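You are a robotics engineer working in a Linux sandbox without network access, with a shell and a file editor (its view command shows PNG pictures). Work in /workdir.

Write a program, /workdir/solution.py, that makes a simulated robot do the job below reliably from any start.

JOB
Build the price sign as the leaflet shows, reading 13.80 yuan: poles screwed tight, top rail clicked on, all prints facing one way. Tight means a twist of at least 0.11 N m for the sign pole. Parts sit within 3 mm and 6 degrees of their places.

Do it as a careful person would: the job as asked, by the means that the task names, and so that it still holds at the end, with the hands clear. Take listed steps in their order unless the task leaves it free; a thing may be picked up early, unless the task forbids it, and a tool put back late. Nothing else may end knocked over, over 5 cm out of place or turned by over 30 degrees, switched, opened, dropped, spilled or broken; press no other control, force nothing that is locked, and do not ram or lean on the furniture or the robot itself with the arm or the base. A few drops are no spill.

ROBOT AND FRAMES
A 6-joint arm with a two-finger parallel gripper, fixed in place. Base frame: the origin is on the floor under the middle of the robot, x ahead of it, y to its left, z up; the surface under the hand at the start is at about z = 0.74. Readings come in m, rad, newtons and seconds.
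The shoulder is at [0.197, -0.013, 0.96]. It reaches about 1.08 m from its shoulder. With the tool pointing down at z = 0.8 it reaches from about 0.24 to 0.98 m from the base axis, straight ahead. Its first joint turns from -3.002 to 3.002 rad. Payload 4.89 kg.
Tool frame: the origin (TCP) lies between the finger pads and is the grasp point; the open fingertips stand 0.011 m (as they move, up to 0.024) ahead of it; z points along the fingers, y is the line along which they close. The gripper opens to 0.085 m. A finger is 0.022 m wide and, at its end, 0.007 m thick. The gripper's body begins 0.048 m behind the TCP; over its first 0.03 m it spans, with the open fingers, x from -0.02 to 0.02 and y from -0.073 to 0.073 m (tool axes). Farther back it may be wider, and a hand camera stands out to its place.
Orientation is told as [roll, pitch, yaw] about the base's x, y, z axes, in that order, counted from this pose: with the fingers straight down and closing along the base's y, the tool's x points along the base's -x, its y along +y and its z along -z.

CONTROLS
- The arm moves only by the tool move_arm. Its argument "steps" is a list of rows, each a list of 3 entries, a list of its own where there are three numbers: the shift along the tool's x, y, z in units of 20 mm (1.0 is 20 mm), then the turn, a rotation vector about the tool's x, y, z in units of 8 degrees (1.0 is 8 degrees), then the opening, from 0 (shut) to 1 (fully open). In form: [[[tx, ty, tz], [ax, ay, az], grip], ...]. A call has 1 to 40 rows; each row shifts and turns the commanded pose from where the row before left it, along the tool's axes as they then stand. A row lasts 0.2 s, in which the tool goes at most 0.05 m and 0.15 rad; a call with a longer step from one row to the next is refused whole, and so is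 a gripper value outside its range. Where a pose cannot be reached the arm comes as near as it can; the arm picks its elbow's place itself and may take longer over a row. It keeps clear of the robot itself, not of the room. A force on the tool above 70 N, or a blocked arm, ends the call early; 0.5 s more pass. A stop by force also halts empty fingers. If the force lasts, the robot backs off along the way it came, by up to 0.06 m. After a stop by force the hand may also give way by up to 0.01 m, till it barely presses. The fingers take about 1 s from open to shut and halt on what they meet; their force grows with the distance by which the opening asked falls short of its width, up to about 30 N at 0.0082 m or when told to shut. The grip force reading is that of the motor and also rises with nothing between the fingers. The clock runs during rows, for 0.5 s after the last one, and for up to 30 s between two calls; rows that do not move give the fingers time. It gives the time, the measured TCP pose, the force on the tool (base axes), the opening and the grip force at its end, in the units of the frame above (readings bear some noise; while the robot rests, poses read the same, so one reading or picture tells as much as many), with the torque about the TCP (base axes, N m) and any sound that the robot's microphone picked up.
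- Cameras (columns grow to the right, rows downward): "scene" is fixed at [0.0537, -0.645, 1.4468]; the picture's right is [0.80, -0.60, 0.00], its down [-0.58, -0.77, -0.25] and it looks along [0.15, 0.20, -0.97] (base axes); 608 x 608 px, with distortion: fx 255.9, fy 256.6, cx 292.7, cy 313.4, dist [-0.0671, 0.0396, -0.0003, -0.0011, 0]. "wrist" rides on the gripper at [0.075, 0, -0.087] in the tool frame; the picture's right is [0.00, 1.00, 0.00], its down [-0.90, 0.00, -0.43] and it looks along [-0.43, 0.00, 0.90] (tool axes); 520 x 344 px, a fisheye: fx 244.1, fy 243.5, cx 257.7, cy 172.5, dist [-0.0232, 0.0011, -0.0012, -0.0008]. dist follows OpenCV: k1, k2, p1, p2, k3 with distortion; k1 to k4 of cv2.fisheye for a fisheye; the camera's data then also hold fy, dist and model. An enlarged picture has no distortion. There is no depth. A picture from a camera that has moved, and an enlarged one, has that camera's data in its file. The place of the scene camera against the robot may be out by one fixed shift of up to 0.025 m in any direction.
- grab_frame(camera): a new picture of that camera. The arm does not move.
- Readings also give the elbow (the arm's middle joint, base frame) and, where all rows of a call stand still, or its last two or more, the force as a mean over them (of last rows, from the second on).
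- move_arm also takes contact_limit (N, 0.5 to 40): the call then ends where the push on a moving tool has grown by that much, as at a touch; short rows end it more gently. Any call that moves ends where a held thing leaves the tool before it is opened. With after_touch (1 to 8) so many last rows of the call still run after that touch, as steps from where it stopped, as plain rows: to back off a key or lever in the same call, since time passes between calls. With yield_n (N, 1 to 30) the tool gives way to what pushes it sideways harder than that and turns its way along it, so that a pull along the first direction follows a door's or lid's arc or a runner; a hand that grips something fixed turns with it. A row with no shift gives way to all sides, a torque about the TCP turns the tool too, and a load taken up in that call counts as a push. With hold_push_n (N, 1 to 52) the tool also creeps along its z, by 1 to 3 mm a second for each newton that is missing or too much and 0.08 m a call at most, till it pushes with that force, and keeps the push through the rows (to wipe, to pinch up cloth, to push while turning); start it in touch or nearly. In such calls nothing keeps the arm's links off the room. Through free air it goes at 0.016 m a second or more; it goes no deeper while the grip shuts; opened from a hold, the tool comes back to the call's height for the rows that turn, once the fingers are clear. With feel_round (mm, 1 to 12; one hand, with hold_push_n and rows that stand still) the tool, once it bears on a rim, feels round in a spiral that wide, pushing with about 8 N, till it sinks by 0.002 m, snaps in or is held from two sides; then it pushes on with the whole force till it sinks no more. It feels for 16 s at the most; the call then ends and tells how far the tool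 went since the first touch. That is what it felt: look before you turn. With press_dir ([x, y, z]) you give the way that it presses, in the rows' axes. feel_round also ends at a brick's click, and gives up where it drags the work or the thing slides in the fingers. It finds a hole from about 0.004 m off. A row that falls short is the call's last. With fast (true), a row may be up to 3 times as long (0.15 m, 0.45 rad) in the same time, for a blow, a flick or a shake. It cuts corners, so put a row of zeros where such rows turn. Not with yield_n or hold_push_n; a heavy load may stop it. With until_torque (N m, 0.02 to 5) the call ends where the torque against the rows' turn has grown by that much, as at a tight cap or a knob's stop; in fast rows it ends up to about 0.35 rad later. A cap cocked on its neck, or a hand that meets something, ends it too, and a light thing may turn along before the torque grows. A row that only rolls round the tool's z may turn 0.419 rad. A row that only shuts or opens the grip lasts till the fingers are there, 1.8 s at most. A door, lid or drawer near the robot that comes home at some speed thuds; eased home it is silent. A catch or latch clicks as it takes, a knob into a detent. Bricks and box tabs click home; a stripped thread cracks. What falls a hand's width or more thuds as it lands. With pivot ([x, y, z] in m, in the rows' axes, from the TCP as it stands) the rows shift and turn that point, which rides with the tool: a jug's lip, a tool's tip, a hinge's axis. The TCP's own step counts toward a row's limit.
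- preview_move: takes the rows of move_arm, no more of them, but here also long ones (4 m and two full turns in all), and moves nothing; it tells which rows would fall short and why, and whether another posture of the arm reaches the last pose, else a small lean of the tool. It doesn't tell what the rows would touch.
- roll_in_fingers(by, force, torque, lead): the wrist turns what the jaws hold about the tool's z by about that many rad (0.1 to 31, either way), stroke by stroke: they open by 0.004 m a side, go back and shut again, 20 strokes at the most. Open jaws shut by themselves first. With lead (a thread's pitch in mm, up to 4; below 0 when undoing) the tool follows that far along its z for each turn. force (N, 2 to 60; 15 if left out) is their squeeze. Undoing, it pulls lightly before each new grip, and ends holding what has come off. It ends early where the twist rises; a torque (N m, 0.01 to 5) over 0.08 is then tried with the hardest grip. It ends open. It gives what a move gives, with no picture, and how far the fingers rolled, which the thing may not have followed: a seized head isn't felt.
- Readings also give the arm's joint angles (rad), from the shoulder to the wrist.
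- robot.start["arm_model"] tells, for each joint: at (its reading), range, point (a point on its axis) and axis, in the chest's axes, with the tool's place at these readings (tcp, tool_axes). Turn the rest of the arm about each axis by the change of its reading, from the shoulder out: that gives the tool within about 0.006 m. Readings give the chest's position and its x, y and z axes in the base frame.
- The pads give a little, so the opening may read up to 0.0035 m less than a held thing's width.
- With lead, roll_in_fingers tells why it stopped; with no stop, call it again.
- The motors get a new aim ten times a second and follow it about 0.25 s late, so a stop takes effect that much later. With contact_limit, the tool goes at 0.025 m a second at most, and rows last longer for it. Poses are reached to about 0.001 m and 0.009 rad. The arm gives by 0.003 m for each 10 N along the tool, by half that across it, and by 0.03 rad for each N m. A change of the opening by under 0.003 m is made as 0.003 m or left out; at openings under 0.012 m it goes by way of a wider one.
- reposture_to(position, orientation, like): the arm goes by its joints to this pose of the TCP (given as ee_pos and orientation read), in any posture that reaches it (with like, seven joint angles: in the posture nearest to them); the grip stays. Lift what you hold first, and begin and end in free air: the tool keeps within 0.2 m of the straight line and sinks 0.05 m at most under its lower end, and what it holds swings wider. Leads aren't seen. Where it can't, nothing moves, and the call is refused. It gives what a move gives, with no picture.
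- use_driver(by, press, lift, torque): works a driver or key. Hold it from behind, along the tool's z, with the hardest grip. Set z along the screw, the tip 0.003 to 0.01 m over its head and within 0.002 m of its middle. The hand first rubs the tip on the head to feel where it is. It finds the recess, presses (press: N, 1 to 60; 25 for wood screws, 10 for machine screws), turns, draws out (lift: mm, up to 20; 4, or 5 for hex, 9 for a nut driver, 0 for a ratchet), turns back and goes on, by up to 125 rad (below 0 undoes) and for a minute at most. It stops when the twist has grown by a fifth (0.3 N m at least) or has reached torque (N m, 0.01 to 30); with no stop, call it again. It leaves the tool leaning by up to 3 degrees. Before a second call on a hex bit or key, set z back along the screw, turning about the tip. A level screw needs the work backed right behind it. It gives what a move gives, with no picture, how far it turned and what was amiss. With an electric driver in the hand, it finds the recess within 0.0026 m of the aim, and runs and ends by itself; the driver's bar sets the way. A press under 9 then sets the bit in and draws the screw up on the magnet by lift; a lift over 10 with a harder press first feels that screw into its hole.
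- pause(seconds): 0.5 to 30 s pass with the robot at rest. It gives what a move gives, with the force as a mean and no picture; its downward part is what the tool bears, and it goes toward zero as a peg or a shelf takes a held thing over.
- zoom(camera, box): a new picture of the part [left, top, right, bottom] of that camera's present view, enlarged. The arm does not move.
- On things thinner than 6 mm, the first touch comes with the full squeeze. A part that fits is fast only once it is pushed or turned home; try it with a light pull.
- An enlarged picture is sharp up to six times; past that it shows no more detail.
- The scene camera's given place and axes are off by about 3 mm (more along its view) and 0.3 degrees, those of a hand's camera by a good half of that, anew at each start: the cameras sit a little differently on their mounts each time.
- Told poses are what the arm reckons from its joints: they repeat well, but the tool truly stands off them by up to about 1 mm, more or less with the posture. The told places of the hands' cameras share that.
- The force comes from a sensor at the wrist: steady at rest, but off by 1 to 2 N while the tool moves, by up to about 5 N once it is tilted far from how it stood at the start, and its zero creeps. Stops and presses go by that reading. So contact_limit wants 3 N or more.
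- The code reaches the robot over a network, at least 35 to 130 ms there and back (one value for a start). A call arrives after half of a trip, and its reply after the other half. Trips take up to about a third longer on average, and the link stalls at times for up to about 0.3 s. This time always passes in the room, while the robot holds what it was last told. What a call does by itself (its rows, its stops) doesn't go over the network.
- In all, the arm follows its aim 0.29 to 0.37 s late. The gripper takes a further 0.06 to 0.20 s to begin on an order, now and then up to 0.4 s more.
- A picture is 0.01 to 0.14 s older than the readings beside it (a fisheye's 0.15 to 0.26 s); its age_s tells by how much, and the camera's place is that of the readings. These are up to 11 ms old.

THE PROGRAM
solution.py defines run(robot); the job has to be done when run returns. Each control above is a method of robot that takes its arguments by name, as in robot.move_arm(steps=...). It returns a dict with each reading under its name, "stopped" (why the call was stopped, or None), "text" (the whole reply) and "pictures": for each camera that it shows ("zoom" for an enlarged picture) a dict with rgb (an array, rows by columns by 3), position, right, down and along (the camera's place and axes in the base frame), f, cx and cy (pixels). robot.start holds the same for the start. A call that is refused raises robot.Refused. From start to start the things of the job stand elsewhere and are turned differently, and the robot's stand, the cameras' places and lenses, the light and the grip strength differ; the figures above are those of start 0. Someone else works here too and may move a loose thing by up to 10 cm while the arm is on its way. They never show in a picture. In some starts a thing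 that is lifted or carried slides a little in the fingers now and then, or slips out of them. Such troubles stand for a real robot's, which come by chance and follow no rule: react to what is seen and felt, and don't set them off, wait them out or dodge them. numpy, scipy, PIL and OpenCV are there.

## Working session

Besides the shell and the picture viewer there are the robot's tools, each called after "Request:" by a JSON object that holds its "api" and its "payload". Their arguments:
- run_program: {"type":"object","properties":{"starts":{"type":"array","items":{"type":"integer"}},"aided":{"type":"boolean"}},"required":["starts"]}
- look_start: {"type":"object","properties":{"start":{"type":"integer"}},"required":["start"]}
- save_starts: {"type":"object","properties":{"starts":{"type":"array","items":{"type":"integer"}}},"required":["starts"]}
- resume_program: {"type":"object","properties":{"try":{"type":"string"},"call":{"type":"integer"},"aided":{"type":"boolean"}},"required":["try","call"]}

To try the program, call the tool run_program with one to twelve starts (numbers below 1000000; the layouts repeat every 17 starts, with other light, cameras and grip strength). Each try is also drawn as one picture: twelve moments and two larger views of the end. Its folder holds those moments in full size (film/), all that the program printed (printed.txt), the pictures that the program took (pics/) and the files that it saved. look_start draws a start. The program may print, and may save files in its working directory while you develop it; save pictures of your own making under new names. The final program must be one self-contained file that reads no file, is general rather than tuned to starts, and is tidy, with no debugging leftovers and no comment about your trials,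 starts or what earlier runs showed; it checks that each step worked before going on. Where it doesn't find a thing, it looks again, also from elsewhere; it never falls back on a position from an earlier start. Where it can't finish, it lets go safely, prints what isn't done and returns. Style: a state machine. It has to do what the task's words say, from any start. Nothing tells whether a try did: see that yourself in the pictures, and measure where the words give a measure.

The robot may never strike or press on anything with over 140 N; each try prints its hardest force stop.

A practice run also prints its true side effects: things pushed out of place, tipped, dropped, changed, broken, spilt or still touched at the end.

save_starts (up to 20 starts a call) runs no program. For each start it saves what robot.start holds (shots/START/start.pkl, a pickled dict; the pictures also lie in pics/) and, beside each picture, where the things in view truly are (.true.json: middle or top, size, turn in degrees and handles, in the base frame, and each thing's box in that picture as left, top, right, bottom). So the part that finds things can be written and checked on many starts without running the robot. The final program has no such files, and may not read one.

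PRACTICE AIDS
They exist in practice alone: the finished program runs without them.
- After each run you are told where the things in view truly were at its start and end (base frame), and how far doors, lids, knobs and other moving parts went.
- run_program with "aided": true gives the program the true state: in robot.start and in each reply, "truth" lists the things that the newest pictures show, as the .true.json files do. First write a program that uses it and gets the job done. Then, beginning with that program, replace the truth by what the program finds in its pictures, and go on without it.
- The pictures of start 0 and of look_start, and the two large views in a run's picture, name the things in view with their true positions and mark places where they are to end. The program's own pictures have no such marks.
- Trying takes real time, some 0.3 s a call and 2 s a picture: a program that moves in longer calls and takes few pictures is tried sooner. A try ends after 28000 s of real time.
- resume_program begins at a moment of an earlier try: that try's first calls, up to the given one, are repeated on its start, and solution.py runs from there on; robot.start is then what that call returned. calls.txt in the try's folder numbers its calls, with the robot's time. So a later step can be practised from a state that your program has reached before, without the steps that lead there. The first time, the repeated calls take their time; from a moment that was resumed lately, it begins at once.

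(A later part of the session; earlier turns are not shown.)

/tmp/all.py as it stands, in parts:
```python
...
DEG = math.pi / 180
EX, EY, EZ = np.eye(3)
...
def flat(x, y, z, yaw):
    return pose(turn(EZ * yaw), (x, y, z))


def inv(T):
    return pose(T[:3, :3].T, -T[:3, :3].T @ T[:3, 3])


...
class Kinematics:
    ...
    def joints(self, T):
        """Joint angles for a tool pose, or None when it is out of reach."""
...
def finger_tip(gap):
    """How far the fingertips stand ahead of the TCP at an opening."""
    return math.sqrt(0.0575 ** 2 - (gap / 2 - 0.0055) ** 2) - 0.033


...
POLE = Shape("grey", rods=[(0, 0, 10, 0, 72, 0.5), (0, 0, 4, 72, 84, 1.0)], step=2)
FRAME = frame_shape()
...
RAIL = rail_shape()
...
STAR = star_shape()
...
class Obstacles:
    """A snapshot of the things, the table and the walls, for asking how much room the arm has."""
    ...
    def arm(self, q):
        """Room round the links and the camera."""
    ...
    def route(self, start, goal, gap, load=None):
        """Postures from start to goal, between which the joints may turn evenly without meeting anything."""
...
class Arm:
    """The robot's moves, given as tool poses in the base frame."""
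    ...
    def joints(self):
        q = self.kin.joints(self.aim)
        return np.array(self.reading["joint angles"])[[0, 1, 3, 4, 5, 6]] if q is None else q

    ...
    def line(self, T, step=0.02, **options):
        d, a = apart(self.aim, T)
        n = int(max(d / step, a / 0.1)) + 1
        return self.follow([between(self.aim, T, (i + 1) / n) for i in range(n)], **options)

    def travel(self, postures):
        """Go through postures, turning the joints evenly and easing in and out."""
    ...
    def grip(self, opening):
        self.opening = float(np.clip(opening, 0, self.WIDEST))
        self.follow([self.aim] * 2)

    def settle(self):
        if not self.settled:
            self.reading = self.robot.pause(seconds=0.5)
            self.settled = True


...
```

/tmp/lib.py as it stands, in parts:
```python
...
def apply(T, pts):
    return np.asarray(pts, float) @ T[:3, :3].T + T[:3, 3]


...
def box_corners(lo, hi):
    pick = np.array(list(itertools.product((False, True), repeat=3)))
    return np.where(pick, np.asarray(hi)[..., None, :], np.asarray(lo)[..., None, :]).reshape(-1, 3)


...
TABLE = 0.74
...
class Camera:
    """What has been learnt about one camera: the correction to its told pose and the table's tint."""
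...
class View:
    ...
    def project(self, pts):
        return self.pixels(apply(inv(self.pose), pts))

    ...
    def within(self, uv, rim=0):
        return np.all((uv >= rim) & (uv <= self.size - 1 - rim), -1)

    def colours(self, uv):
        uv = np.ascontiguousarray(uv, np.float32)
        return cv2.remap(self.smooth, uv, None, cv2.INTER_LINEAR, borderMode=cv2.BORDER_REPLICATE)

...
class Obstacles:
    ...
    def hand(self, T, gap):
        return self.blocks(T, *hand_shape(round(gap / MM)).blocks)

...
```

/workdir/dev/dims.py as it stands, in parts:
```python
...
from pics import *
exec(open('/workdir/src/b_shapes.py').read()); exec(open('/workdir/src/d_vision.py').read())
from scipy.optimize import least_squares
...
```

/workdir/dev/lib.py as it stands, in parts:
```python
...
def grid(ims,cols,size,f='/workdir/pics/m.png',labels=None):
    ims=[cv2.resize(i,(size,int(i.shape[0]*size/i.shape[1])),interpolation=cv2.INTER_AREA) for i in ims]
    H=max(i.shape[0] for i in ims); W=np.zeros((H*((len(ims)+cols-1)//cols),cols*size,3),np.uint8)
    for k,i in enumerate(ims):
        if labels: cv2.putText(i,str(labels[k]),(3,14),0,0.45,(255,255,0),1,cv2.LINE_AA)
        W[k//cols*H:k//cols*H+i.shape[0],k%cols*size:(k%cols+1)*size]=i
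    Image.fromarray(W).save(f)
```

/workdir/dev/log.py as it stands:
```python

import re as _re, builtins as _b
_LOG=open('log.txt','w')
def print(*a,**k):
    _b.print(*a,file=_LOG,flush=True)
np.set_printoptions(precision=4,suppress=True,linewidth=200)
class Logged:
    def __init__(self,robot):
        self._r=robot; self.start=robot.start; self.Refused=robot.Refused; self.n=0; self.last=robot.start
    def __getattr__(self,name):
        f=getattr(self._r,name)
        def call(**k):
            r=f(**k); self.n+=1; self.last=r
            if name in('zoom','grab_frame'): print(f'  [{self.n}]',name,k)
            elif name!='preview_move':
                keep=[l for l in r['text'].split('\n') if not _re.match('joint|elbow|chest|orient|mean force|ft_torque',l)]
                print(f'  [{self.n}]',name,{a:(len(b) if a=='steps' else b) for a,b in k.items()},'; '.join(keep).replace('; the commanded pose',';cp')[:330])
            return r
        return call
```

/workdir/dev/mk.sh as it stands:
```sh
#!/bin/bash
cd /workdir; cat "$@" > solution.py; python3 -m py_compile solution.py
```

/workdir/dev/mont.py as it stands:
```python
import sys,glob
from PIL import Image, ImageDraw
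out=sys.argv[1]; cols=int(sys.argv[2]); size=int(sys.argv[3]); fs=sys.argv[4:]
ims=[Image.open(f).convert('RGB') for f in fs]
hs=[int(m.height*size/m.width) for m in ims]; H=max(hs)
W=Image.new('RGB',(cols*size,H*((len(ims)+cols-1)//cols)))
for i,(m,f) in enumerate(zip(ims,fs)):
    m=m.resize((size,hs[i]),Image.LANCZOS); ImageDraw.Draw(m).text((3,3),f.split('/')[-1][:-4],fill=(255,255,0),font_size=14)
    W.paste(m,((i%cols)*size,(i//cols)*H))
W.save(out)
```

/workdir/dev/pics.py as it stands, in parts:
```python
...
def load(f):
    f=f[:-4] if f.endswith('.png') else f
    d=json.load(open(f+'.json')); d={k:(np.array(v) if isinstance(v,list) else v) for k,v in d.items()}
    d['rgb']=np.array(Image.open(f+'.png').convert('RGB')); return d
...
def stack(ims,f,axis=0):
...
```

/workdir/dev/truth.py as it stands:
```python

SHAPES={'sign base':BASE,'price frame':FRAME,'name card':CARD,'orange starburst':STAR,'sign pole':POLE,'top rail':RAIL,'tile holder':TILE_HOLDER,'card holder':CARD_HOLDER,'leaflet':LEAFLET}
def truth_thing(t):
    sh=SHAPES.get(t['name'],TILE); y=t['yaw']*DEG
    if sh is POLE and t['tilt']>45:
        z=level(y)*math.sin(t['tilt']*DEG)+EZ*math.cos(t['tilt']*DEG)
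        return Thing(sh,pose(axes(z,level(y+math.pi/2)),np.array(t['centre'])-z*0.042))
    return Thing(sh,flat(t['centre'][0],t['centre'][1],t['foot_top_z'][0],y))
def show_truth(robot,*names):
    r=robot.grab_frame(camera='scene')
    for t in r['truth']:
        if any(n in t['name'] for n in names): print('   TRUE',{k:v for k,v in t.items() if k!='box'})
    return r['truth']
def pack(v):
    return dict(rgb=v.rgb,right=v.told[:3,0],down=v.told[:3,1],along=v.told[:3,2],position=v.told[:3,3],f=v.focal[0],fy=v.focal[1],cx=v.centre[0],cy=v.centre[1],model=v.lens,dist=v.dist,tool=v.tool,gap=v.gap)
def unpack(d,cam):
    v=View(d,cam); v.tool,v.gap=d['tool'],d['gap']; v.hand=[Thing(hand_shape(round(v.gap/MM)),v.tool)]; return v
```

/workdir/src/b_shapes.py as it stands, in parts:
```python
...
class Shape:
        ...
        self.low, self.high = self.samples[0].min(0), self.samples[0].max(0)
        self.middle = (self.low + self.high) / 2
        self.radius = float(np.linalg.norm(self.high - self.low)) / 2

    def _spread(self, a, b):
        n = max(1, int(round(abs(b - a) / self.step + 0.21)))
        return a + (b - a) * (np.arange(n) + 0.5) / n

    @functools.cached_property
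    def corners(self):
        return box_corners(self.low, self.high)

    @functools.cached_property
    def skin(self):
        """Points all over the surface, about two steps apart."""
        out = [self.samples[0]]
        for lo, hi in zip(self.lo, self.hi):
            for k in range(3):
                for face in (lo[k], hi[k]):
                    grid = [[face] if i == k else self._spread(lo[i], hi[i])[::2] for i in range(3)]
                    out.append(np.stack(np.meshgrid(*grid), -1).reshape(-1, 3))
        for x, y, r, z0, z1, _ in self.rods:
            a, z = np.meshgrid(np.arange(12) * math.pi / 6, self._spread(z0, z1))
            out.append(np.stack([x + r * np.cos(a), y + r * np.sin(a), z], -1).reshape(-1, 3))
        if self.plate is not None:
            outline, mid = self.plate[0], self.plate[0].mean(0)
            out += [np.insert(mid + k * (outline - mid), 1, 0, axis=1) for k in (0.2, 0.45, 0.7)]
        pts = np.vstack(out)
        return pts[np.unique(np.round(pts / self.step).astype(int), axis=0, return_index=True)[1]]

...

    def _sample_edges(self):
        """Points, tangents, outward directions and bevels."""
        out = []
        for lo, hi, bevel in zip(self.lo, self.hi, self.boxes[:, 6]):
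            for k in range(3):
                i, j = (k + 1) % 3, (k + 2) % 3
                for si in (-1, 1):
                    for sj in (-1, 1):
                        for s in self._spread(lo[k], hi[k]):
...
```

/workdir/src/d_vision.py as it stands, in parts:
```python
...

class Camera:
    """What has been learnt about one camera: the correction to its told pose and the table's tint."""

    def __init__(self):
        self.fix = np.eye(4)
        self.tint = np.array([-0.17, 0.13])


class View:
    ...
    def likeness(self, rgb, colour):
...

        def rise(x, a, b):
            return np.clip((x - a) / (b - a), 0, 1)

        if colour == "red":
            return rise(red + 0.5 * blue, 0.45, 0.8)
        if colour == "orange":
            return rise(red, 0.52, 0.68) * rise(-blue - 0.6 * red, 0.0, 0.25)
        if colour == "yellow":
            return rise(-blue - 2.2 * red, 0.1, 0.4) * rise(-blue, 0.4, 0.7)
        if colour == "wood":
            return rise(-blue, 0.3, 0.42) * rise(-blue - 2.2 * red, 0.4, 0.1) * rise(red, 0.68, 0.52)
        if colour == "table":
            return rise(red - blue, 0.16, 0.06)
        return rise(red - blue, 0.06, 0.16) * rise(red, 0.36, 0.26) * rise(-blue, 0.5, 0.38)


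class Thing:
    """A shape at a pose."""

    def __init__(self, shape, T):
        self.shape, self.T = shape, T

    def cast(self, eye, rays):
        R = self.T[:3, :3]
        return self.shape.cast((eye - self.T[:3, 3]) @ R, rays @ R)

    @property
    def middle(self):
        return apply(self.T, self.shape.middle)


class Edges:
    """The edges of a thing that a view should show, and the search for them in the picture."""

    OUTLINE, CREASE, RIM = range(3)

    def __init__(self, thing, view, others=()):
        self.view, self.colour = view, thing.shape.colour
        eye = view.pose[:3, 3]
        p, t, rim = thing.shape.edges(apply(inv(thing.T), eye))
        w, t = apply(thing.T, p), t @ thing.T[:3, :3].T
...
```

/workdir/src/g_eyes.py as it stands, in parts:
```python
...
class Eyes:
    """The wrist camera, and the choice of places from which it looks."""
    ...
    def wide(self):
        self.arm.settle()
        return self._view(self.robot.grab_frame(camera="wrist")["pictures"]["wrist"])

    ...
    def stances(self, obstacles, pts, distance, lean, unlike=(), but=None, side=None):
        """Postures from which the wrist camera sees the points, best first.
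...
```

Request:
{"api": "run_program", "payload": {"starts": [5,6,28,34,18,36], "aided": true}}

```text
start 5: the program ran to its end; ended at 12 s after 9 calls; force stops 0; side effects: none; picture: runs/019_start5/film.png
truly, at the start (base frame, m): sign base middle [0.436, 0.599, 0.752], turned -96.0 degrees; price frame middle [0.653, 0.77, 0.782], turned -18.0 degrees; yuan tile middle [0.247, 0.698, 0.781], turned 6.0 degrees; number one tile middle [0.158, 0.769, 0.781], turned 6.0 degrees; number three tile middle [0.086, 0.681, 0.781], turned 6.0 degrees; number eight tile middle [0.105, 0.763, 0.781], turned 6.0 degrees; number zero tile middle [0.194, 0.692, 0.781], turned 6.0 degrees; name card middle [0.628, 0.619, 0.782], turned 9.0 degrees; orange starburst middle [0.762, 0.602, 0.795], turned 9.0 degrees; sign pole middle [0.301, 0.544, 0.751], turned 31.0 degrees; sign pole middle [0.699, 0.508, 0.751], turned 51.0 degrees; top rail middle [0.638, 0.481, 0.751], turned 174.0 degrees; number seven tile middle [0.14, 0.686, 0.781], turned 6.0 degrees
truly, at the end (base frame, m): sign base middle [0.436, 0.599, 0.752], turned -96.0 degrees; price frame middle [0.653, 0.77, 0.782], turned -18.0 degrees; yuan tile middle [0.247, 0.698, 0.781], turned 6.0 degrees; number one tile middle [0.158, 0.769, 0.781], turned 6.0 degrees; number three tile middle [0.086, 0.681, 0.781], turned 6.0 degrees; number eight tile middle [0.105, 0.763, 0.781], turned 6.0 degrees; number zero tile middle [0.194, 0.692, 0.781], turned 6.0 degrees; name card middle [0.628, 0.619, 0.782], turned 9.0 degrees; orange starburst middle [0.762, 0.602, 0.795], turned 9.0 degrees; sign pole middle [0.301, 0.544, 0.751], turned 31.0 degrees; sign pole middle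 [0.699, 0.508, 0.751], turned 51.0 degrees; top rail middle [0.638, 0.481, 0.751], turned 174.0 degrees

start 6: the program ran to its end; ended at 12 s after 9 calls; force stops 0; side effects: none; picture: runs/019_start6/film.png
truly, at the start (base frame, m): sign base middle [0.369, 0.682, 0.752], turned 115.0 degrees; price frame middle [0.657, 0.81, 0.782], turned 98.0 degrees; yuan tile middle [0.206, 0.677, 0.781], turned 12.0 degrees; number one tile middle [0.11, 0.738, 0.781], turned 12.0 degrees; number three tile middle [0.047, 0.643, 0.781], turned 12.0 degrees; number eight tile middle [0.057, 0.727, 0.781], turned 12.0 degrees; number zero tile middle [0.153, 0.666, 0.781], turned 12.0 degrees; name card middle [0.668, 0.571, 0.782], turned -1.0 degrees; orange starburst middle [0.798, 0.531, 0.795], turned -1.0 degrees; sign pole middle [0.554, 0.772, 0.751], turned -11.0 degrees; sign pole middle [0.542, 0.427, 0.751], turned -31.0 degrees; top rail middle [0.659, 0.649, 0.751], turned 179.0 degrees; number seven tile middle [0.1, 0.654, 0.781], turned 12.0 degrees; tile holder middle [0.118, 0.7, 0.754], turned 12.0 degrees; number five tile middle [0.163, 0.75, 0.781], turned 12.0 degrees
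truly, at the end (base frame, m): sign base middle [0.369, 0.682, 0.752], turned 115.0 degrees; price frame middle [0.657, 0.81, 0.782], turned 98.0 degrees; yuan tile middle [0.206, 0.677, 0.781], turned 12.0 degrees; number one tile middle [0.11, 0.738, 0.781], turned 12.0 degrees; number three tile middle [0.047, 0.643, 0.781], turned 12.0 degrees; number eight tile middle [0.057, 0.727, 0.781], turned 12.0 degrees; number zero tile middle [0.153, 0.666, 0.781], turned 12.0 degrees; name card middle [0.668, 0.571, 0.782], turned -1.0 degrees; orange starburst middle [0.798, 0.531, 0.795], turned -1.0 degrees; sign pole middle [0.554, 0.772, 0.751], turned -11.0 degrees; sign pole middle [0.542, 0.427, 0.751], turned -31.0 degrees; top rail middle [0.659, 0.649, 0.751], turned 179.0 degrees

start 28: the program ran to its end; ended at 11 s after 9 calls; force stops 0; side effects: none; picture: runs/019_start28/film.png
truly, at the start (base frame, m): sign base middle [0.431, 0.58, 0.752], turned 159.0 degrees; price frame middle [0.741, 0.726, 0.782], turned 30.0 degrees; yuan tile middle [0.221, 0.447, 0.781], turned -1.0 degrees; number one tile middle [0.141, 0.528, 0.781], turned -1.0 degrees; number three tile middle [0.059, 0.449, 0.781], turned -1.0 degrees; number eight tile middle [0.087, 0.529, 0.781], turned -1.0 degrees; number zero tile middle [0.167, 0.448, 0.781], turned -1.0 degrees; name card middle [0.665, 0.469, 0.782], turned 5.0 degrees; orange starburst middle [0.798, 0.443, 0.795], turned 5.0 degrees; sign pole middle [0.886, 0.407, 0.751], turned 83.0 degrees; sign pole middle [0.413, 0.444, 0.751], turned 33.0 degrees; top rail middle [0.704, 0.582, 0.751], turned -11.0 degrees; card holder middle [0.707, 0.448, 0.756], turned 5.0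 degrees
truly, at the end (base frame, m): sign base middle [0.431, 0.58, 0.752], turned 159.0 degrees; price frame middle [0.741, 0.726, 0.782], turned 30.0 degrees; yuan tile middle [0.221, 0.447, 0.781], turned -1.0 degrees; number one tile middle [0.141, 0.528, 0.781], turned -1.0 degrees; number three tile middle [0.059, 0.449, 0.781], turned -1.0 degrees; number eight tile middle [0.087, 0.529, 0.781], turned -1.0 degrees; number zero tile middle [0.167, 0.448, 0.781], turned -1.0 degrees; name card middle [0.665, 0.469, 0.782], turned 5.0 degrees; orange starburst middle [0.798, 0.443, 0.795], turned 5.0 degrees; sign pole middle [0.886, 0.407, 0.751], turned 83.0 degrees; sign pole middle [0.413, 0.444, 0.751], turned 33.0 degrees; top rail middle [0.704, 0.582, 0.751], turned -11.0 degrees

start 34: the program ran to its end; ended at 12 s after 9 calls; force stops 0; side effects: none; picture: runs/019_start34/film.png
truly, at the start (base frame, m): sign base middle [0.225, -0.522, 0.752], turned -162.0 degrees; price frame middle [-0.05, -0.689, 0.782], turned 57.0 degrees; yuan tile middle [0.485, -0.478, 0.781], turned -135.0 degrees; number one tile middle [0.599, -0.477, 0.781], turned -135.0 degrees; number three tile middle [0.598, -0.363, 0.781], turned -135.0 degrees; number eight tile middle [0.637, -0.438, 0.781], turned -135.0 degrees; number zero tile middle [0.523, -0.44, 0.781], turned -135.0 degrees; name card middle [0.108, -0.737, 0.782], turned -140.0 degrees; orange starburst middle [-0.015, -0.792, 0.795], turned -140.0 degrees; sign pole middle [0.116, -0.877, 0.751], turned 57.0 degrees; sign pole middle [0.294, -0.703, 0.751], turned 79.0 degrees; top rail middle [0.124, -0.803, 0.755], turned -135.0 degrees; number five tile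 middle [0.561, -0.515, 0.781], turned -135.0 degrees; number seven tile middle [0.561, -0.401, 0.781], turned -135.0 degrees; card holder middle [0.061, -0.743, 0.756], turned -140.0 degrees; tile holder middle [0.57, -0.449, 0.754], turned -135.0 degrees
truly, at the end (base frame, m): sign base middle [0.225, -0.522, 0.752], turned -162.0 degrees; price frame middle [-0.05, -0.689, 0.782], turned 57.0 degrees; yuan tile middle [0.485, -0.478, 0.781], turned -135.0 degrees; number one tile middle [0.599, -0.477, 0.781], turned -135.0 degrees; number three tile middle [0.598, -0.363, 0.781], turned -135.0 degrees; number eight tile middle [0.637, -0.438, 0.781], turned -135.0 degrees; number zero tile middle [0.523, -0.44, 0.781], turned -135.0 degrees; name card middle [0.108, -0.737, 0.782], turned -140.0 degrees; orange starburst middle [-0.015, -0.792, 0.795], turned -140.0 degrees; sign pole middle [0.116, -0.877, 0.751], turned 57.0 degrees; sign pole middle [0.294, -0.703, 0.751], turned 79.0 degrees; top rail middle [0.124, -0.803, 0.755], turned -135.0 degrees

start 18: the program ran to its end; ended at 11 s after 9 calls; force stops 0; side effects: none; picture: runs/019_start18/film.png
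truly, at the start (base frame, m): sign base middle [0.421, 0.765, 0.752], turned 157.0 degrees; price frame middle [0.791, 0.723, 0.782], turned -12.0 degrees; yuan tile middle [0.233, 0.65, 0.781], turned 23.0 degrees; number one tile middle [0.127, 0.692, 0.781], turned 23.0 degrees; number three tile middle [0.084, 0.587, 0.781], turned 23.0 degrees; number eight tile middle [0.077, 0.671, 0.781], turned 23.0 degrees; number zero tile middle [0.183, 0.629, 0.781], turned 23.0 degrees; name card middle [0.64, 0.625, 0.782], turned 0.0 degrees; orange starburst middle [0.77, 0.588, 0.795], turned 0.0 degrees; sign pole middle [0.368, 0.587, 0.751], turned 120.0 degrees; sign pole middle [0.533, 0.689, 0.757], turned -27.0 degrees; top rail middle [0.623, 0.499, 0.751], turned 168.0 degrees; number seven tile middle [0.133, 0.608, 0.781], turned 23.0 degrees; tile holder middle [0.142, 0.656, 0.754], turned 23.0 degrees; number five tile middle [0.177, 0.713, 0.781], turned 23.0 degrees
truly, at the end (base frame, m): sign base middle [0.421, 0.765, 0.752], turned 157.0 degrees; price frame middle [0.791, 0.723, 0.782], turned -12.0 degrees; yuan tile middle [0.233, 0.65, 0.781], turned 23.0 degrees; number one tile middle [0.127, 0.692, 0.781], turned 23.0 degrees; number three tile middle [0.084, 0.587, 0.781], turned 23.0 degrees; number eight tile middle [0.077, 0.671, 0.781], turned 23.0 degrees; number zero tile middle [0.183, 0.629, 0.781], turned 23.0 degrees; name card middle [0.64, 0.625, 0.782], turned 0.0 degrees; orange starburst middle [0.77, 0.588, 0.795], turned 0.0 degrees; sign pole middle [0.368, 0.587, 0.751], turned 120.0 degrees; sign pole middle [0.533, 0.689, 0.757], turned -27.0 degrees; top rail middle [0.623, 0.499, 0.751], turned 168.0 degrees

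start 36: the program ran to its end; ended at 11 s after 9 calls; force stops 0; side effects: none; picture: runs/019_start36/film.png
truly, at the start (base frame, m): sign base middle [0.465, 0.454, 0.752], turned -9.0 degrees; price frame middle [0.839, 0.735, 0.782], turned -144.0 degrees; yuan tile middle [0.337, 0.601, 0.781], turned -1.0 degrees; number one tile middle [0.258, 0.683, 0.781], turned -1.0 degrees; number three tile middle [0.175, 0.605, 0.781], turned -1.0 degrees; number eight tile middle [0.204, 0.685, 0.781], turned -1.0 degrees; number zero tile middle [0.283, 0.603, 0.781], turned -1.0 degrees; name card middle [0.74, 0.525, 0.782], turned 0.0 degrees; orange starburst middle [0.87, 0.488, 0.795], turned 0.0 degrees; sign pole middle [0.731, 0.409, 0.751], turned -32.0 degrees; sign pole middle [0.674, 0.728, 0.751], turned -114.0 degrees; top rail middle [0.558, 0.63, 0.751], turned 4.0 degrees; number seven tile middle [0.229, 0.604, 0.781], turned -1.0 degrees
truly, at the end (base frame, m): sign base middle [0.465, 0.454, 0.752], turned -9.0 degrees; price frame middle [0.839, 0.735, 0.782], turned -144.0 degrees; yuan tile middle [0.337, 0.601, 0.781], turned -1.0 degrees; number one tile middle [0.258, 0.683, 0.781], turned -1.0 degrees; number three tile middle [0.175, 0.605, 0.781], turned -1.0 degrees; number eight tile middle [0.204, 0.685, 0.781], turned -1.0 degrees; number zero tile middle [0.283, 0.603, 0.781], turned -1.0 degrees; name card middle [0.74, 0.525, 0.782], turned 0.0 degrees; orange starburst middle [0.87, 0.488, 0.795], turned 0.0 degrees; sign pole middle [0.731, 0.409, 0.751], turned -32.0 degrees; sign pole middle [0.674, 0.728, 0.751], turned -114.0 degrees; top rail middle [0.558, 0.63, 0.751], turned 4.0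 degrees
```

```bash
cd /workdir; cat runs/019_start5/log.txt | tail -3; cat > /tmp/t.py <<'E'
exec(open('/workdir/dev/lib.py').read())
ims=[]
for run in sorted(glob.glob('runs/019_*')):
    truth,vs,origin=pickle.load(open(run+'/log.pkl','rb')); cam=Camera(); views=[unpack(d,cam) for d in vs]
    g=np.arange(-1.3,1.3,0.005); X,Y=np.meshgrid(g,g[::-1]); P=np.stack([X,Y,np.full_like(X,TABLE)],-1)
    acc=np.zeros(X.shape+(3,)); n=np.zeros(X.shape)
    for v in views:
        uv=v.project(P); ok=v.within(uv,2)
        m=np.zeros(v.size[::-1],np.uint8)
        for lo,hi in zip(*v.hand[0].shape.blocks):
            c=v.project(apply(v.tool,box_corners(lo-0.002,hi+0.002))); c=c[c[:,0]>-1e3]
            if len(c)>2: cv2.fillConvexPoly(m,cv2.convexHull(np.round(c).astype(np.int32)),1)
        ok&=cv2.remap(m,uv.astype(np.float32),None,cv2.INTER_NEAREST)==0
        acc+=v.colours(uv)*ok[...,None]; n+=ok
    rgb=acc/np.maximum(n,1)[...,None]
    L=np.log(rgb+6); r=L[...,0]-L[...,1]; b=L[...,2]-L[...,1]
    H=np.histogram2d(b[n>0],r[n>0],bins=100,range=[[-.6,.4],[-.5,.5]])[0]; H=cv2.GaussianBlur(H,(0,0),1)
    ims+=[views[0].rgb*(1-0*m[...,None]),np.clip(rgb,0,255).astype(np.uint8),cv2.applyColorMap((np.sqrt(H/H.max())*255).astype(np.uint8)[::-1],cv2.COLORMAP_JET)[...,::-1].copy()]
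    pk=np.argwhere((H==cv2.dilate(H,np.ones((7,7))))&(H>0.05*H.max())); print(run,[(round(-.5+.01*j+.005,2),round(-.6+.01*i+.005,2),round(H[i,j]/H.max(),2)) for i,j in pk])
grid(ims,6,300)
E
python3 /tmp/t.py | sed 's/np.float64//g'
```

```text
[ 75.0739  -0.4737 -86.8493] [-0.2222 -0.8946 -0.0792]
[ 75.6612  -0.4657 -86.7481] [-0.0216  0.816   0.4553]
[ 75.499    0.3534 -86.5492] [ 0.2437  0.0787 -0.376 ]
runs/019_start18 [((0.12), (-0.27), (0.45)), ((-0.09), (-0.13), (0.77)), ((0.07), (-0.09), (0.73)), ((-0.06), (0.09), (1.0))]
runs/019_start28 [((0.2), (-0.48), (0.06)), ((0.12), (-0.34), (0.22)), ((0.14), (-0.3), (0.27)), ((-0.08), (-0.19), (0.3)), ((0.08), (-0.18), (0.95)), ((-0.06), (0.03), (1.0))]
runs/019_start34 [((0.08), (-0.34), (0.52)), ((-0.14), (-0.24), (0.17)), ((-0.1), (-0.19), (0.17)), ((0.06), (-0.18), (0.93)), ((0.02), (-0.08), (0.16)), ((-0.09), (0.03), (1.0))]
runs/019_start36 [((0.17), (-0.48), (0.06)), ((0.09), (-0.36), (0.28)), ((0.12), (-0.28), (0.27)), ((-0.1), (-0.19), (0.35)), ((0.07), (-0.18), (0.6)), ((-0.08), (0.04), (1.0))]
runs/019_start5 [((-0.02), (-0.24), (0.74)), ((0.0), (-0.16), (0.34)), ((-0.24), (-0.12), (0.69)), ((-0.06), (-0.08), (0.89)), ((-0.2), (0.12), (1.0)), ((-0.4), (0.17), (0.07))]
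runs/019_start6 [((0.15), (-0.42), (0.5)), ((0.15), (-0.36), (0.32)), ((-0.06), (-0.3), (0.56)), ((0.12), (-0.26), (0.69)), ((-0.02), (-0.04), (1.0)), ((-0.21), (-0.02), (0.07))]
```

View /workdir/pics/m.png

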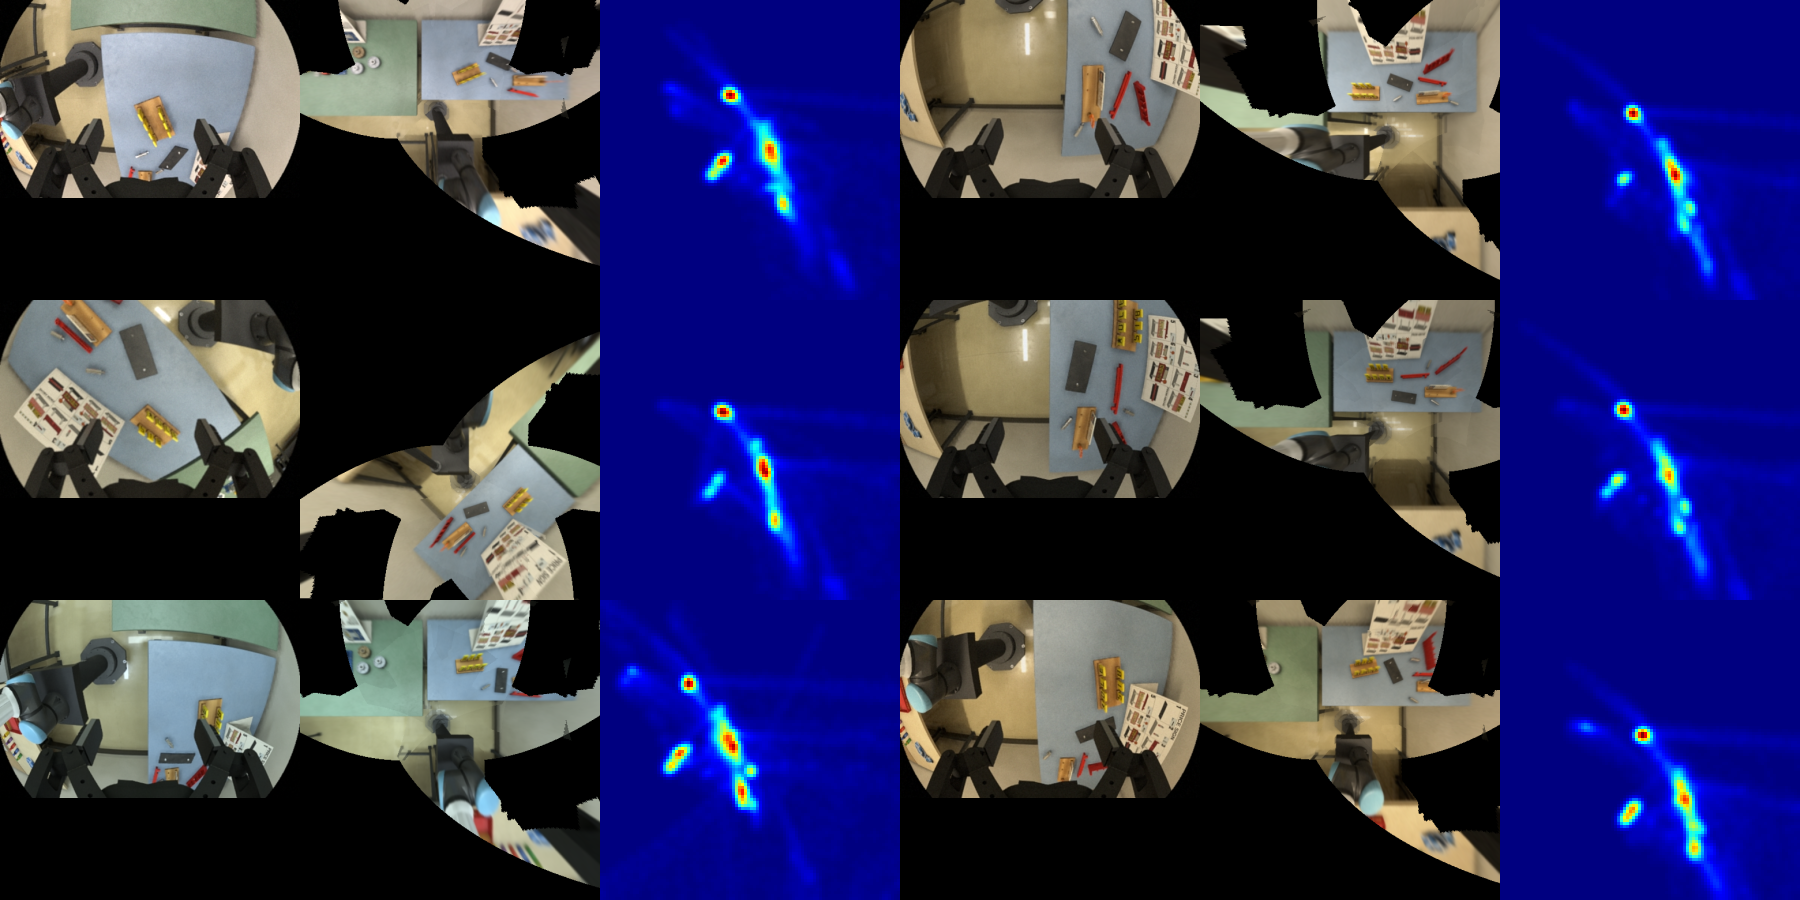

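```bash
cd /workdir; python3 - <<'E'
s=open('src/b_shapes.py').read()
s=s.replace('''    def _sample_edges(self):''','''    @functools.cached_property
    def hulls(self):
        """Corner points of the convex pieces, and where in that list each piece ends."""
        pieces = [box_corners(lo, hi) for lo, hi in zip(self.lo, self.hi)]
        a = np.arange(24) * math.pi / 6
        for x, y, r, z0, z1, _ in self.rods:
            pieces.append(np.column_stack([x + r * np.cos(a), y + r * np.sin(a), np.repeat((z0, z1), 12)]))
        if self.plate is not None:
            outline, half = self.plate
            smooth = (outline + np.roll(outline, 1, 0)) / 2
            pieces.append(np.vstack([np.insert(smooth, 1, y, axis=1) for y in (-half, half)]))
        return np.vstack(pieces), np.cumsum([len(p) for p in pieces])[:-1]

    def _sample_edges(self):''')
open('src/b_shapes.py','w').write(s)

s=open('src/d_vision.py').read()
a=s.index('class Camera:'); b=s.index('class Thing:')
s=s[:a]+'''def rise(x, a, b):
    return np.clip((x - a) / (b - a), 0, 1)


def chroma(rgb):
    """Red and blue against green, as logarithms."""
    log = np.log(rgb + 6.0)
    return log[..., 0] - log[..., 1], log[..., 2] - log[..., 1]


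def fill(mask, shape, pixels):
    """Paint a shape into a mask, given the pixels of its hull points."""
    for piece in np.split(np.round(pixels * 8).astype(np.int32), shape.hulls[1]):
        piece = piece[piece[:, 0] > -7e4]
        if len(piece) > 2:
            cv2.fillConvexPoly(mask, cv2.convexHull(piece), 1, cv2.LINE_4, 3)
    return mask


class Camera:
    """What has been learnt about the camera: the correction to its told pose and the table's tint."""

    def __init__(self):
        self.fix = np.eye(4)
        self.tint = np.zeros(2)


class View:
    """One picture with its geometry. hand is the gripper as it stood, for what it hides."""

    def __init__(self, picture, camera):
        self.camera = camera
        self.tool, self.gap, self.hand = None, None, []
        self.rgb = picture["rgb"]
        self.smooth = cv2.GaussianBlur(self.rgb.astype(np.float32), (0, 0), 0.8)
        u, _, vt = np.linalg.svd(np.column_stack([picture[k] for k in ("right", "down", "along")]))
        self.told = pose(u @ vt, picture["position"])
        self.focal = np.array([picture["f"], picture.get("fy", picture["f"])])
        self.centre = np.array([picture["cx"], picture["cy"]])
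        self.fisheye = picture["dist"] if picture.get("model") == "fisheye" else None
        self.size = np.array(self.rgb.shape[1::-1])

    @property
    def pose(self):
        return self.told @ self.camera.fix

    def project(self, pts):
        return self.pixels(apply(inv(self.pose), pts))

    def pixels(self, c):
        """Pixels of points given in the camera's own axes; far outside for what it cannot see."""
        xy = c[..., :2] / np.maximum(c[..., 2:], 1e-6)
        r = np.linalg.norm(xy, axis=-1, keepdims=True) + 1e-9
        if self.fisheye is not None:
            a, k = np.arctan(r), self.fisheye
            xy = xy * a * (1 + k[0] * a ** 2 + k[1] * a ** 4 + k[2] * a ** 6 + k[3] * a ** 8) / r
        return np.where((c[..., 2:] > 1e-3) & (r < 1.75), xy * self.focal + self.centre, -1e4)

    def within(self, uv, rim=0):
        return np.all((uv >= rim) & (uv <= self.size - 1 - rim), -1)

    def colours(self, uv):
        uv = np.ascontiguousarray(uv, np.float32)
        return cv2.remap(self.smooth, uv, None, cv2.INTER_LINEAR, borderMode=cv2.BORDER_REPLICATE)

    def cover(self, things, grow=2):
        """The pixels that these things and the hand take up."""
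        mask = np.zeros(self.size[::-1], np.uint8)
        for thing in list(things) + self.hand:
            fill(mask, thing.shape, self.project(apply(thing.T, thing.shape.hulls[0])))
        return cv2.dilate(mask, np.ones((2 * grow + 1,) * 2, np.uint8))

    @functools.cached_property
    def brightness(self):
        """How bright the table is in this picture."""
        rgb = self.smooth[::4, ::4]
        bare = self.likeness(rgb, "table") > 0.8
        return float(np.percentile(rgb[..., 1][bare], 60) if bare.mean() > 0.02 else np.median(rgb[..., 1]))

    def likeness(self, rgb, colour):
        """How much these pixels look like a colour, from 0 to 1, judged against the table's tint."""
        red, blue = chroma(rgb)
        red, blue = red - self.camera.tint[0], blue - self.camera.tint[1]
        if colour == "red":
            return rise(red + 0.5 * blue, 0.45, 0.8)
        if colour == "orange":
            return rise(red, 0.52, 0.68) * rise(-blue - 0.6 * red, 0.0, 0.25)
        if colour == "yellow":
            return rise(-blue - 2.2 * red, 0.1, 0.4) * rise(-blue, 0.4, 0.7)
        if colour == "wood":
            return rise(-blue, 0.3, 0.42) * rise(-blue - 2.2 * red, 0.4, 0.1) * rise(red, 0.68, 0.52)
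        if colour == "table":
            return rise(np.hypot(red, blue), 0.11, 0.05)
        return rise(red - blue, 0.06, 0.16) * rise(red, 0.36, 0.26) * rise(-blue, 0.5, 0.38)


'''+s[b:]
open('src/d_vision.py','w').write(s)
E
sed -i 's/model=v.lens,dist=v.dist/model="fisheye" if v.fisheye is not None else None,dist=v.fisheye/' dev/truth.py
cat > src/h_table.py <<'E'


class Table:
    """The table top as some views show it: its outline, its bare places, and the walls that may stand round it."""

    CELL, HALF = 0.006, 1.5

    def __init__(self, views, inside):
        g = np.arange(-self.HALF, self.HALF, self.CELL)
        grid = np.stack(np.broadcast_arrays(g, g[:, None], TABLE), -1)
        layers = []
        for view in views:
            uv = view.project(grid).astype(np.float32)
            layers.append((view.colours(uv), cv2.remap(1 - view.cover([], 6), uv, None, cv2.INTER_NEAREST) > 0))
        red, blue = np.hstack([chroma(rgb[known]) for rgb, known in layers])
        counts = cv2.GaussianBlur(np.histogram2d(red, blue, 160, [[-0.8, 0.8]] * 2)[0], (0, 0), 1.5)
        peaks = np.argwhere((counts == cv2.dilate(counts, np.ones((9, 9)))) & (counts > 0.25 * counts.max()))
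        views[0].camera.tint = peaks[peaks[:, 1].argmax()] * 0.01 - 0.795
        bare = np.max([views[0].likeness(cv2.blur(rgb, (3, 3)), "table") * known for rgb, known in layers], 0)
        self.bare = cv2.morphologyEx((bare > 0.5).astype(np.uint8), cv2.MORPH_OPEN, np.ones((5, 5), np.uint8))
        _, labels, stats, _ = cv2.connectedComponentsWithStats(cv2.dilate(self.bare, np.ones((9, 9), np.uint8)))
        self.bare[labels != 1 + stats[1:, cv2.CC_STAT_AREA].argmax()] = 0
        (x, y), size, angle = cv2.minAreaRect(cv2.findNonZero(self.bare))
        self.T = flat(x * self.CELL - self.HALF, y * self.CELL - self.HALF, TABLE, angle * DEG)
        self.half = np.array(size) * self.CELL / 2
        sides = [(s * self.T[:3, k], self.half[k]) for k in (0, 1) for s in (-1, 1)]
        sides = [(normal, normal @ self.T[:3, 3] + half) for normal, half in sides]
        self.walls = [(normal, offset) for normal, offset in sides if (inside @ normal).max() < offset - 0.12]

    def depth(self, pts):
        """How far inside the table's edges points lie."""
        return (self.half - np.abs(apply(inv(self.T), pts)[..., :2])).min(-1)

    def lattice(self, pitch):
        """Points spread evenly over the top, row by row and to and fro."""
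        nx, ny = np.ceil(2 * self.half / pitch).astype(int)
        cells = [(i if j % 2 else nx - 1 - i, j) for j in range(ny) for i in range(nx)]
        xy = ((np.array(cells) + 0.5) / (nx, ny) * 2 - 1) * self.half
        return apply(self.T, np.insert(xy, 2, 0, axis=1))
E
cat > dev/e5.py <<'E'

import pickle
def run(robot):
    robot=Logged(robot); arm=Arm(robot); eyes=Eyes(arm)
    truth=list(robot.start['truth'])
    inside=np.array([arm.kin.origin,arm.pose[:3,3]])
    T=arm.aim.copy(); T[2,3]=1.2; arm.line(T,0.04)
    views=[]
    q=arm.joints.copy()
    for a in sorted((-60,0,60),key=lambda a:abs(a*DEG-q[5])):
        q[5]=a*DEG; arm.travel([q]); views.append(eyes.wide()); truth+=robot.last['truth']
    table=Table(views,inside); print(table.T,table.half,table.walls,eyes.camera.tint)
    ob=Obstacles(arm.kin,[],table.walls+[(-EZ,-TABLE-0.28)])
    sq=np.array([[x,y,0] for x in(-1,1) for y in (-1,1)])
    def visit(ob,qs):
        for q in qs:
            way=ob.route(arm.joints,q,arm.opening)
            if way and arm.travel(way): return True
        return False
    for c in table.lattice(0.37):
        if np.linalg.norm(c[:2]-arm.kin.origin[:2])>1.35: continue
        if visit(ob,eyes.stances(ob,c+sq*0.1,0.52,0)):
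            views.append(eyes.close(c,0.29)); truth+=robot.last['truth']
        else: print('no stance',c)
    table=Table(views,inside); print(table.T,table.half,table.walls,eyes.camera.tint)
    tr={}
    for t in truth: tr[t['name']+(str(round(t['centre'][0],2)) if 'pole' in t['name'] else '')]=t
    things=[truth_thing(t) for t in tr.values()]
    ob=Obstacles(arm.kin,things,table.walls)
    spots=[c for c in table.lattice(0.05) if 0.45<np.linalg.norm(c[:2]-arm.kin.origin[:2])<0.8]
    c=max(spots,key=lambda c:min(ob.tree.query(c)[0],table.depth(c)))
    print('spot',c,ob.tree.query(c)[0],table.depth(c))
    fv=[]
    if visit(ob,eyes.stances(ob,c[None],0.2,25*DEG)):
        for g in (0.085,0.045,0.012):
            arm.grip(g); arm.settle(); t=finger_tip(g)
            fv.append(eyes.close(apply(arm.pose,box_corners([-0.011,-g/2-0.007,t-0.038],[0.011,g/2+0.007,t])),0.005))
    arm.grip(0.085)
    close={}
    for th,name in zip(things,tr):
        if th.shape in (FRAME,RAIL,POLE,STAR) or 'eight' in name:
            vs=[]; pts=apply(th.T,th.shape.corners)
            for lean in (15,40):
                if visit(ob,eyes.stances(ob,pts,0.17+0.9*th.shape.radius,lean*DEG,vs,th)): vs.append(eyes.close(pts,0.02))
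                else: print('no stance',name)
            close[name]=[pack(v) for v in vs]
    pickle.dump((tr,[pack(v) for v in views],inside,[pack(v) for v in fv],close),open('log.pkl','wb'))
E
dev/mk.sh src/[a-h]_*.py dev/truth.py dev/log.py dev/e5.py
```

```text
(no output)
```

Request:
{"api": "run_program", "payload": {"starts": [18], "aided": true}}

```text
start 18: the program ran to its end; ended at 126 s after 81 calls; force stops 0; side effects: none; picture: runs/020_start18/film.png
truly, at the start (base frame, m): sign base middle [0.421, 0.765, 0.752], turned 157.0 degrees; price frame middle [0.791, 0.723, 0.782], turned -12.0 degrees; yuan tile middle [0.233, 0.65, 0.781], turned 23.0 degrees; number one tile middle [0.127, 0.692, 0.781], turned 23.0 degrees; number three tile middle [0.084, 0.587, 0.781], turned 23.0 degrees; number eight tile middle [0.077, 0.671, 0.781], turned 23.0 degrees; number zero tile middle [0.183, 0.629, 0.781], turned 23.0 degrees; name card middle [0.64, 0.625, 0.782], turned 0.0 degrees; orange starburst middle [0.77, 0.588, 0.795], turned 0.0 degrees; sign pole middle [0.368, 0.587, 0.751], turned 120.0 degrees; sign pole middle [0.533, 0.689, 0.757], turned -27.0 degrees; top rail middle [0.623, 0.499, 0.751], turned 168.0 degrees; number seven tile middle [0.133, 0.608, 0.781], turned 23.0 degrees; tile holder middle [0.142, 0.656, 0.754], turned 23.0 degrees; number five tile middle [0.177, 0.713, 0.781], turned 23.0 degrees
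truly, at the end (base frame, m): sign base middle [0.421, 0.765, 0.752], turned 157.0 degrees; price frame middle [0.791, 0.723, 0.782], turned -12.0 degrees; yuan tile middle [0.233, 0.65, 0.781], turned 23.0 degrees; number one tile middle [0.127, 0.692, 0.781], turned 23.0 degrees; number three tile middle [0.084, 0.587, 0.781], turned 23.0 degrees; number eight tile middle [0.077, 0.671, 0.781], turned 23.0 degrees; number zero tile middle [0.183, 0.629, 0.781], turned 23.0 degrees; name card middle [0.64, 0.625, 0.782], turned 0.0 degrees; orange starburst middle [0.77, 0.588, 0.795], turned 0.0 degrees; sign pole middle [0.368, 0.587, 0.751], turned 120.0 degrees; sign pole middle [0.533, 0.689, 0.757], turned -27.0 degrees; top rail middle [0.623, 0.499, 0.751], turned 168.0 degrees; card holder middle [0.68, 0.6, 0.756], turned 0.0 degrees; leaflet middle [0.453, 1.007, 0.873], turned 3.0 degrees; number five tile middle [0.177, 0.713, 0.781], turned 23.0 degrees
```

```bash
cd /workdir; grep -v '^  \[' runs/020_start18/log.txt; python3 dev/mont.py pics/m.png 8 230 runs/020_start18/pics/*zoom.png
```

```text
[[ 0.    -1.     0.     0.345]
 [ 1.     0.     0.     0.777]
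 [ 0.     0.     1.     0.74 ]
 [ 0.     0.     0.     1.   ]] [0.345 0.597] [(array([0., 1., 0.]), np.float64(1.122)), (array([ 1., -0., -0.]), np.float64(0.942))] [-0.065  0.085]
[[1.    0.    0.    0.393]
 [0.    1.    0.    0.777]
 [0.    0.    1.    0.74 ]
 [0.    0.    0.    1.   ]] [0.645 0.345] [(array([1., 0., 0.]), np.float64(1.0379999084472655)), (array([0., 1., 0.]), np.float64(1.121999771118164))] [-0.065  0.085]
spot [-0.0783  0.7524  0.74  ] 0.12536244346754372 0.173653821505033
```

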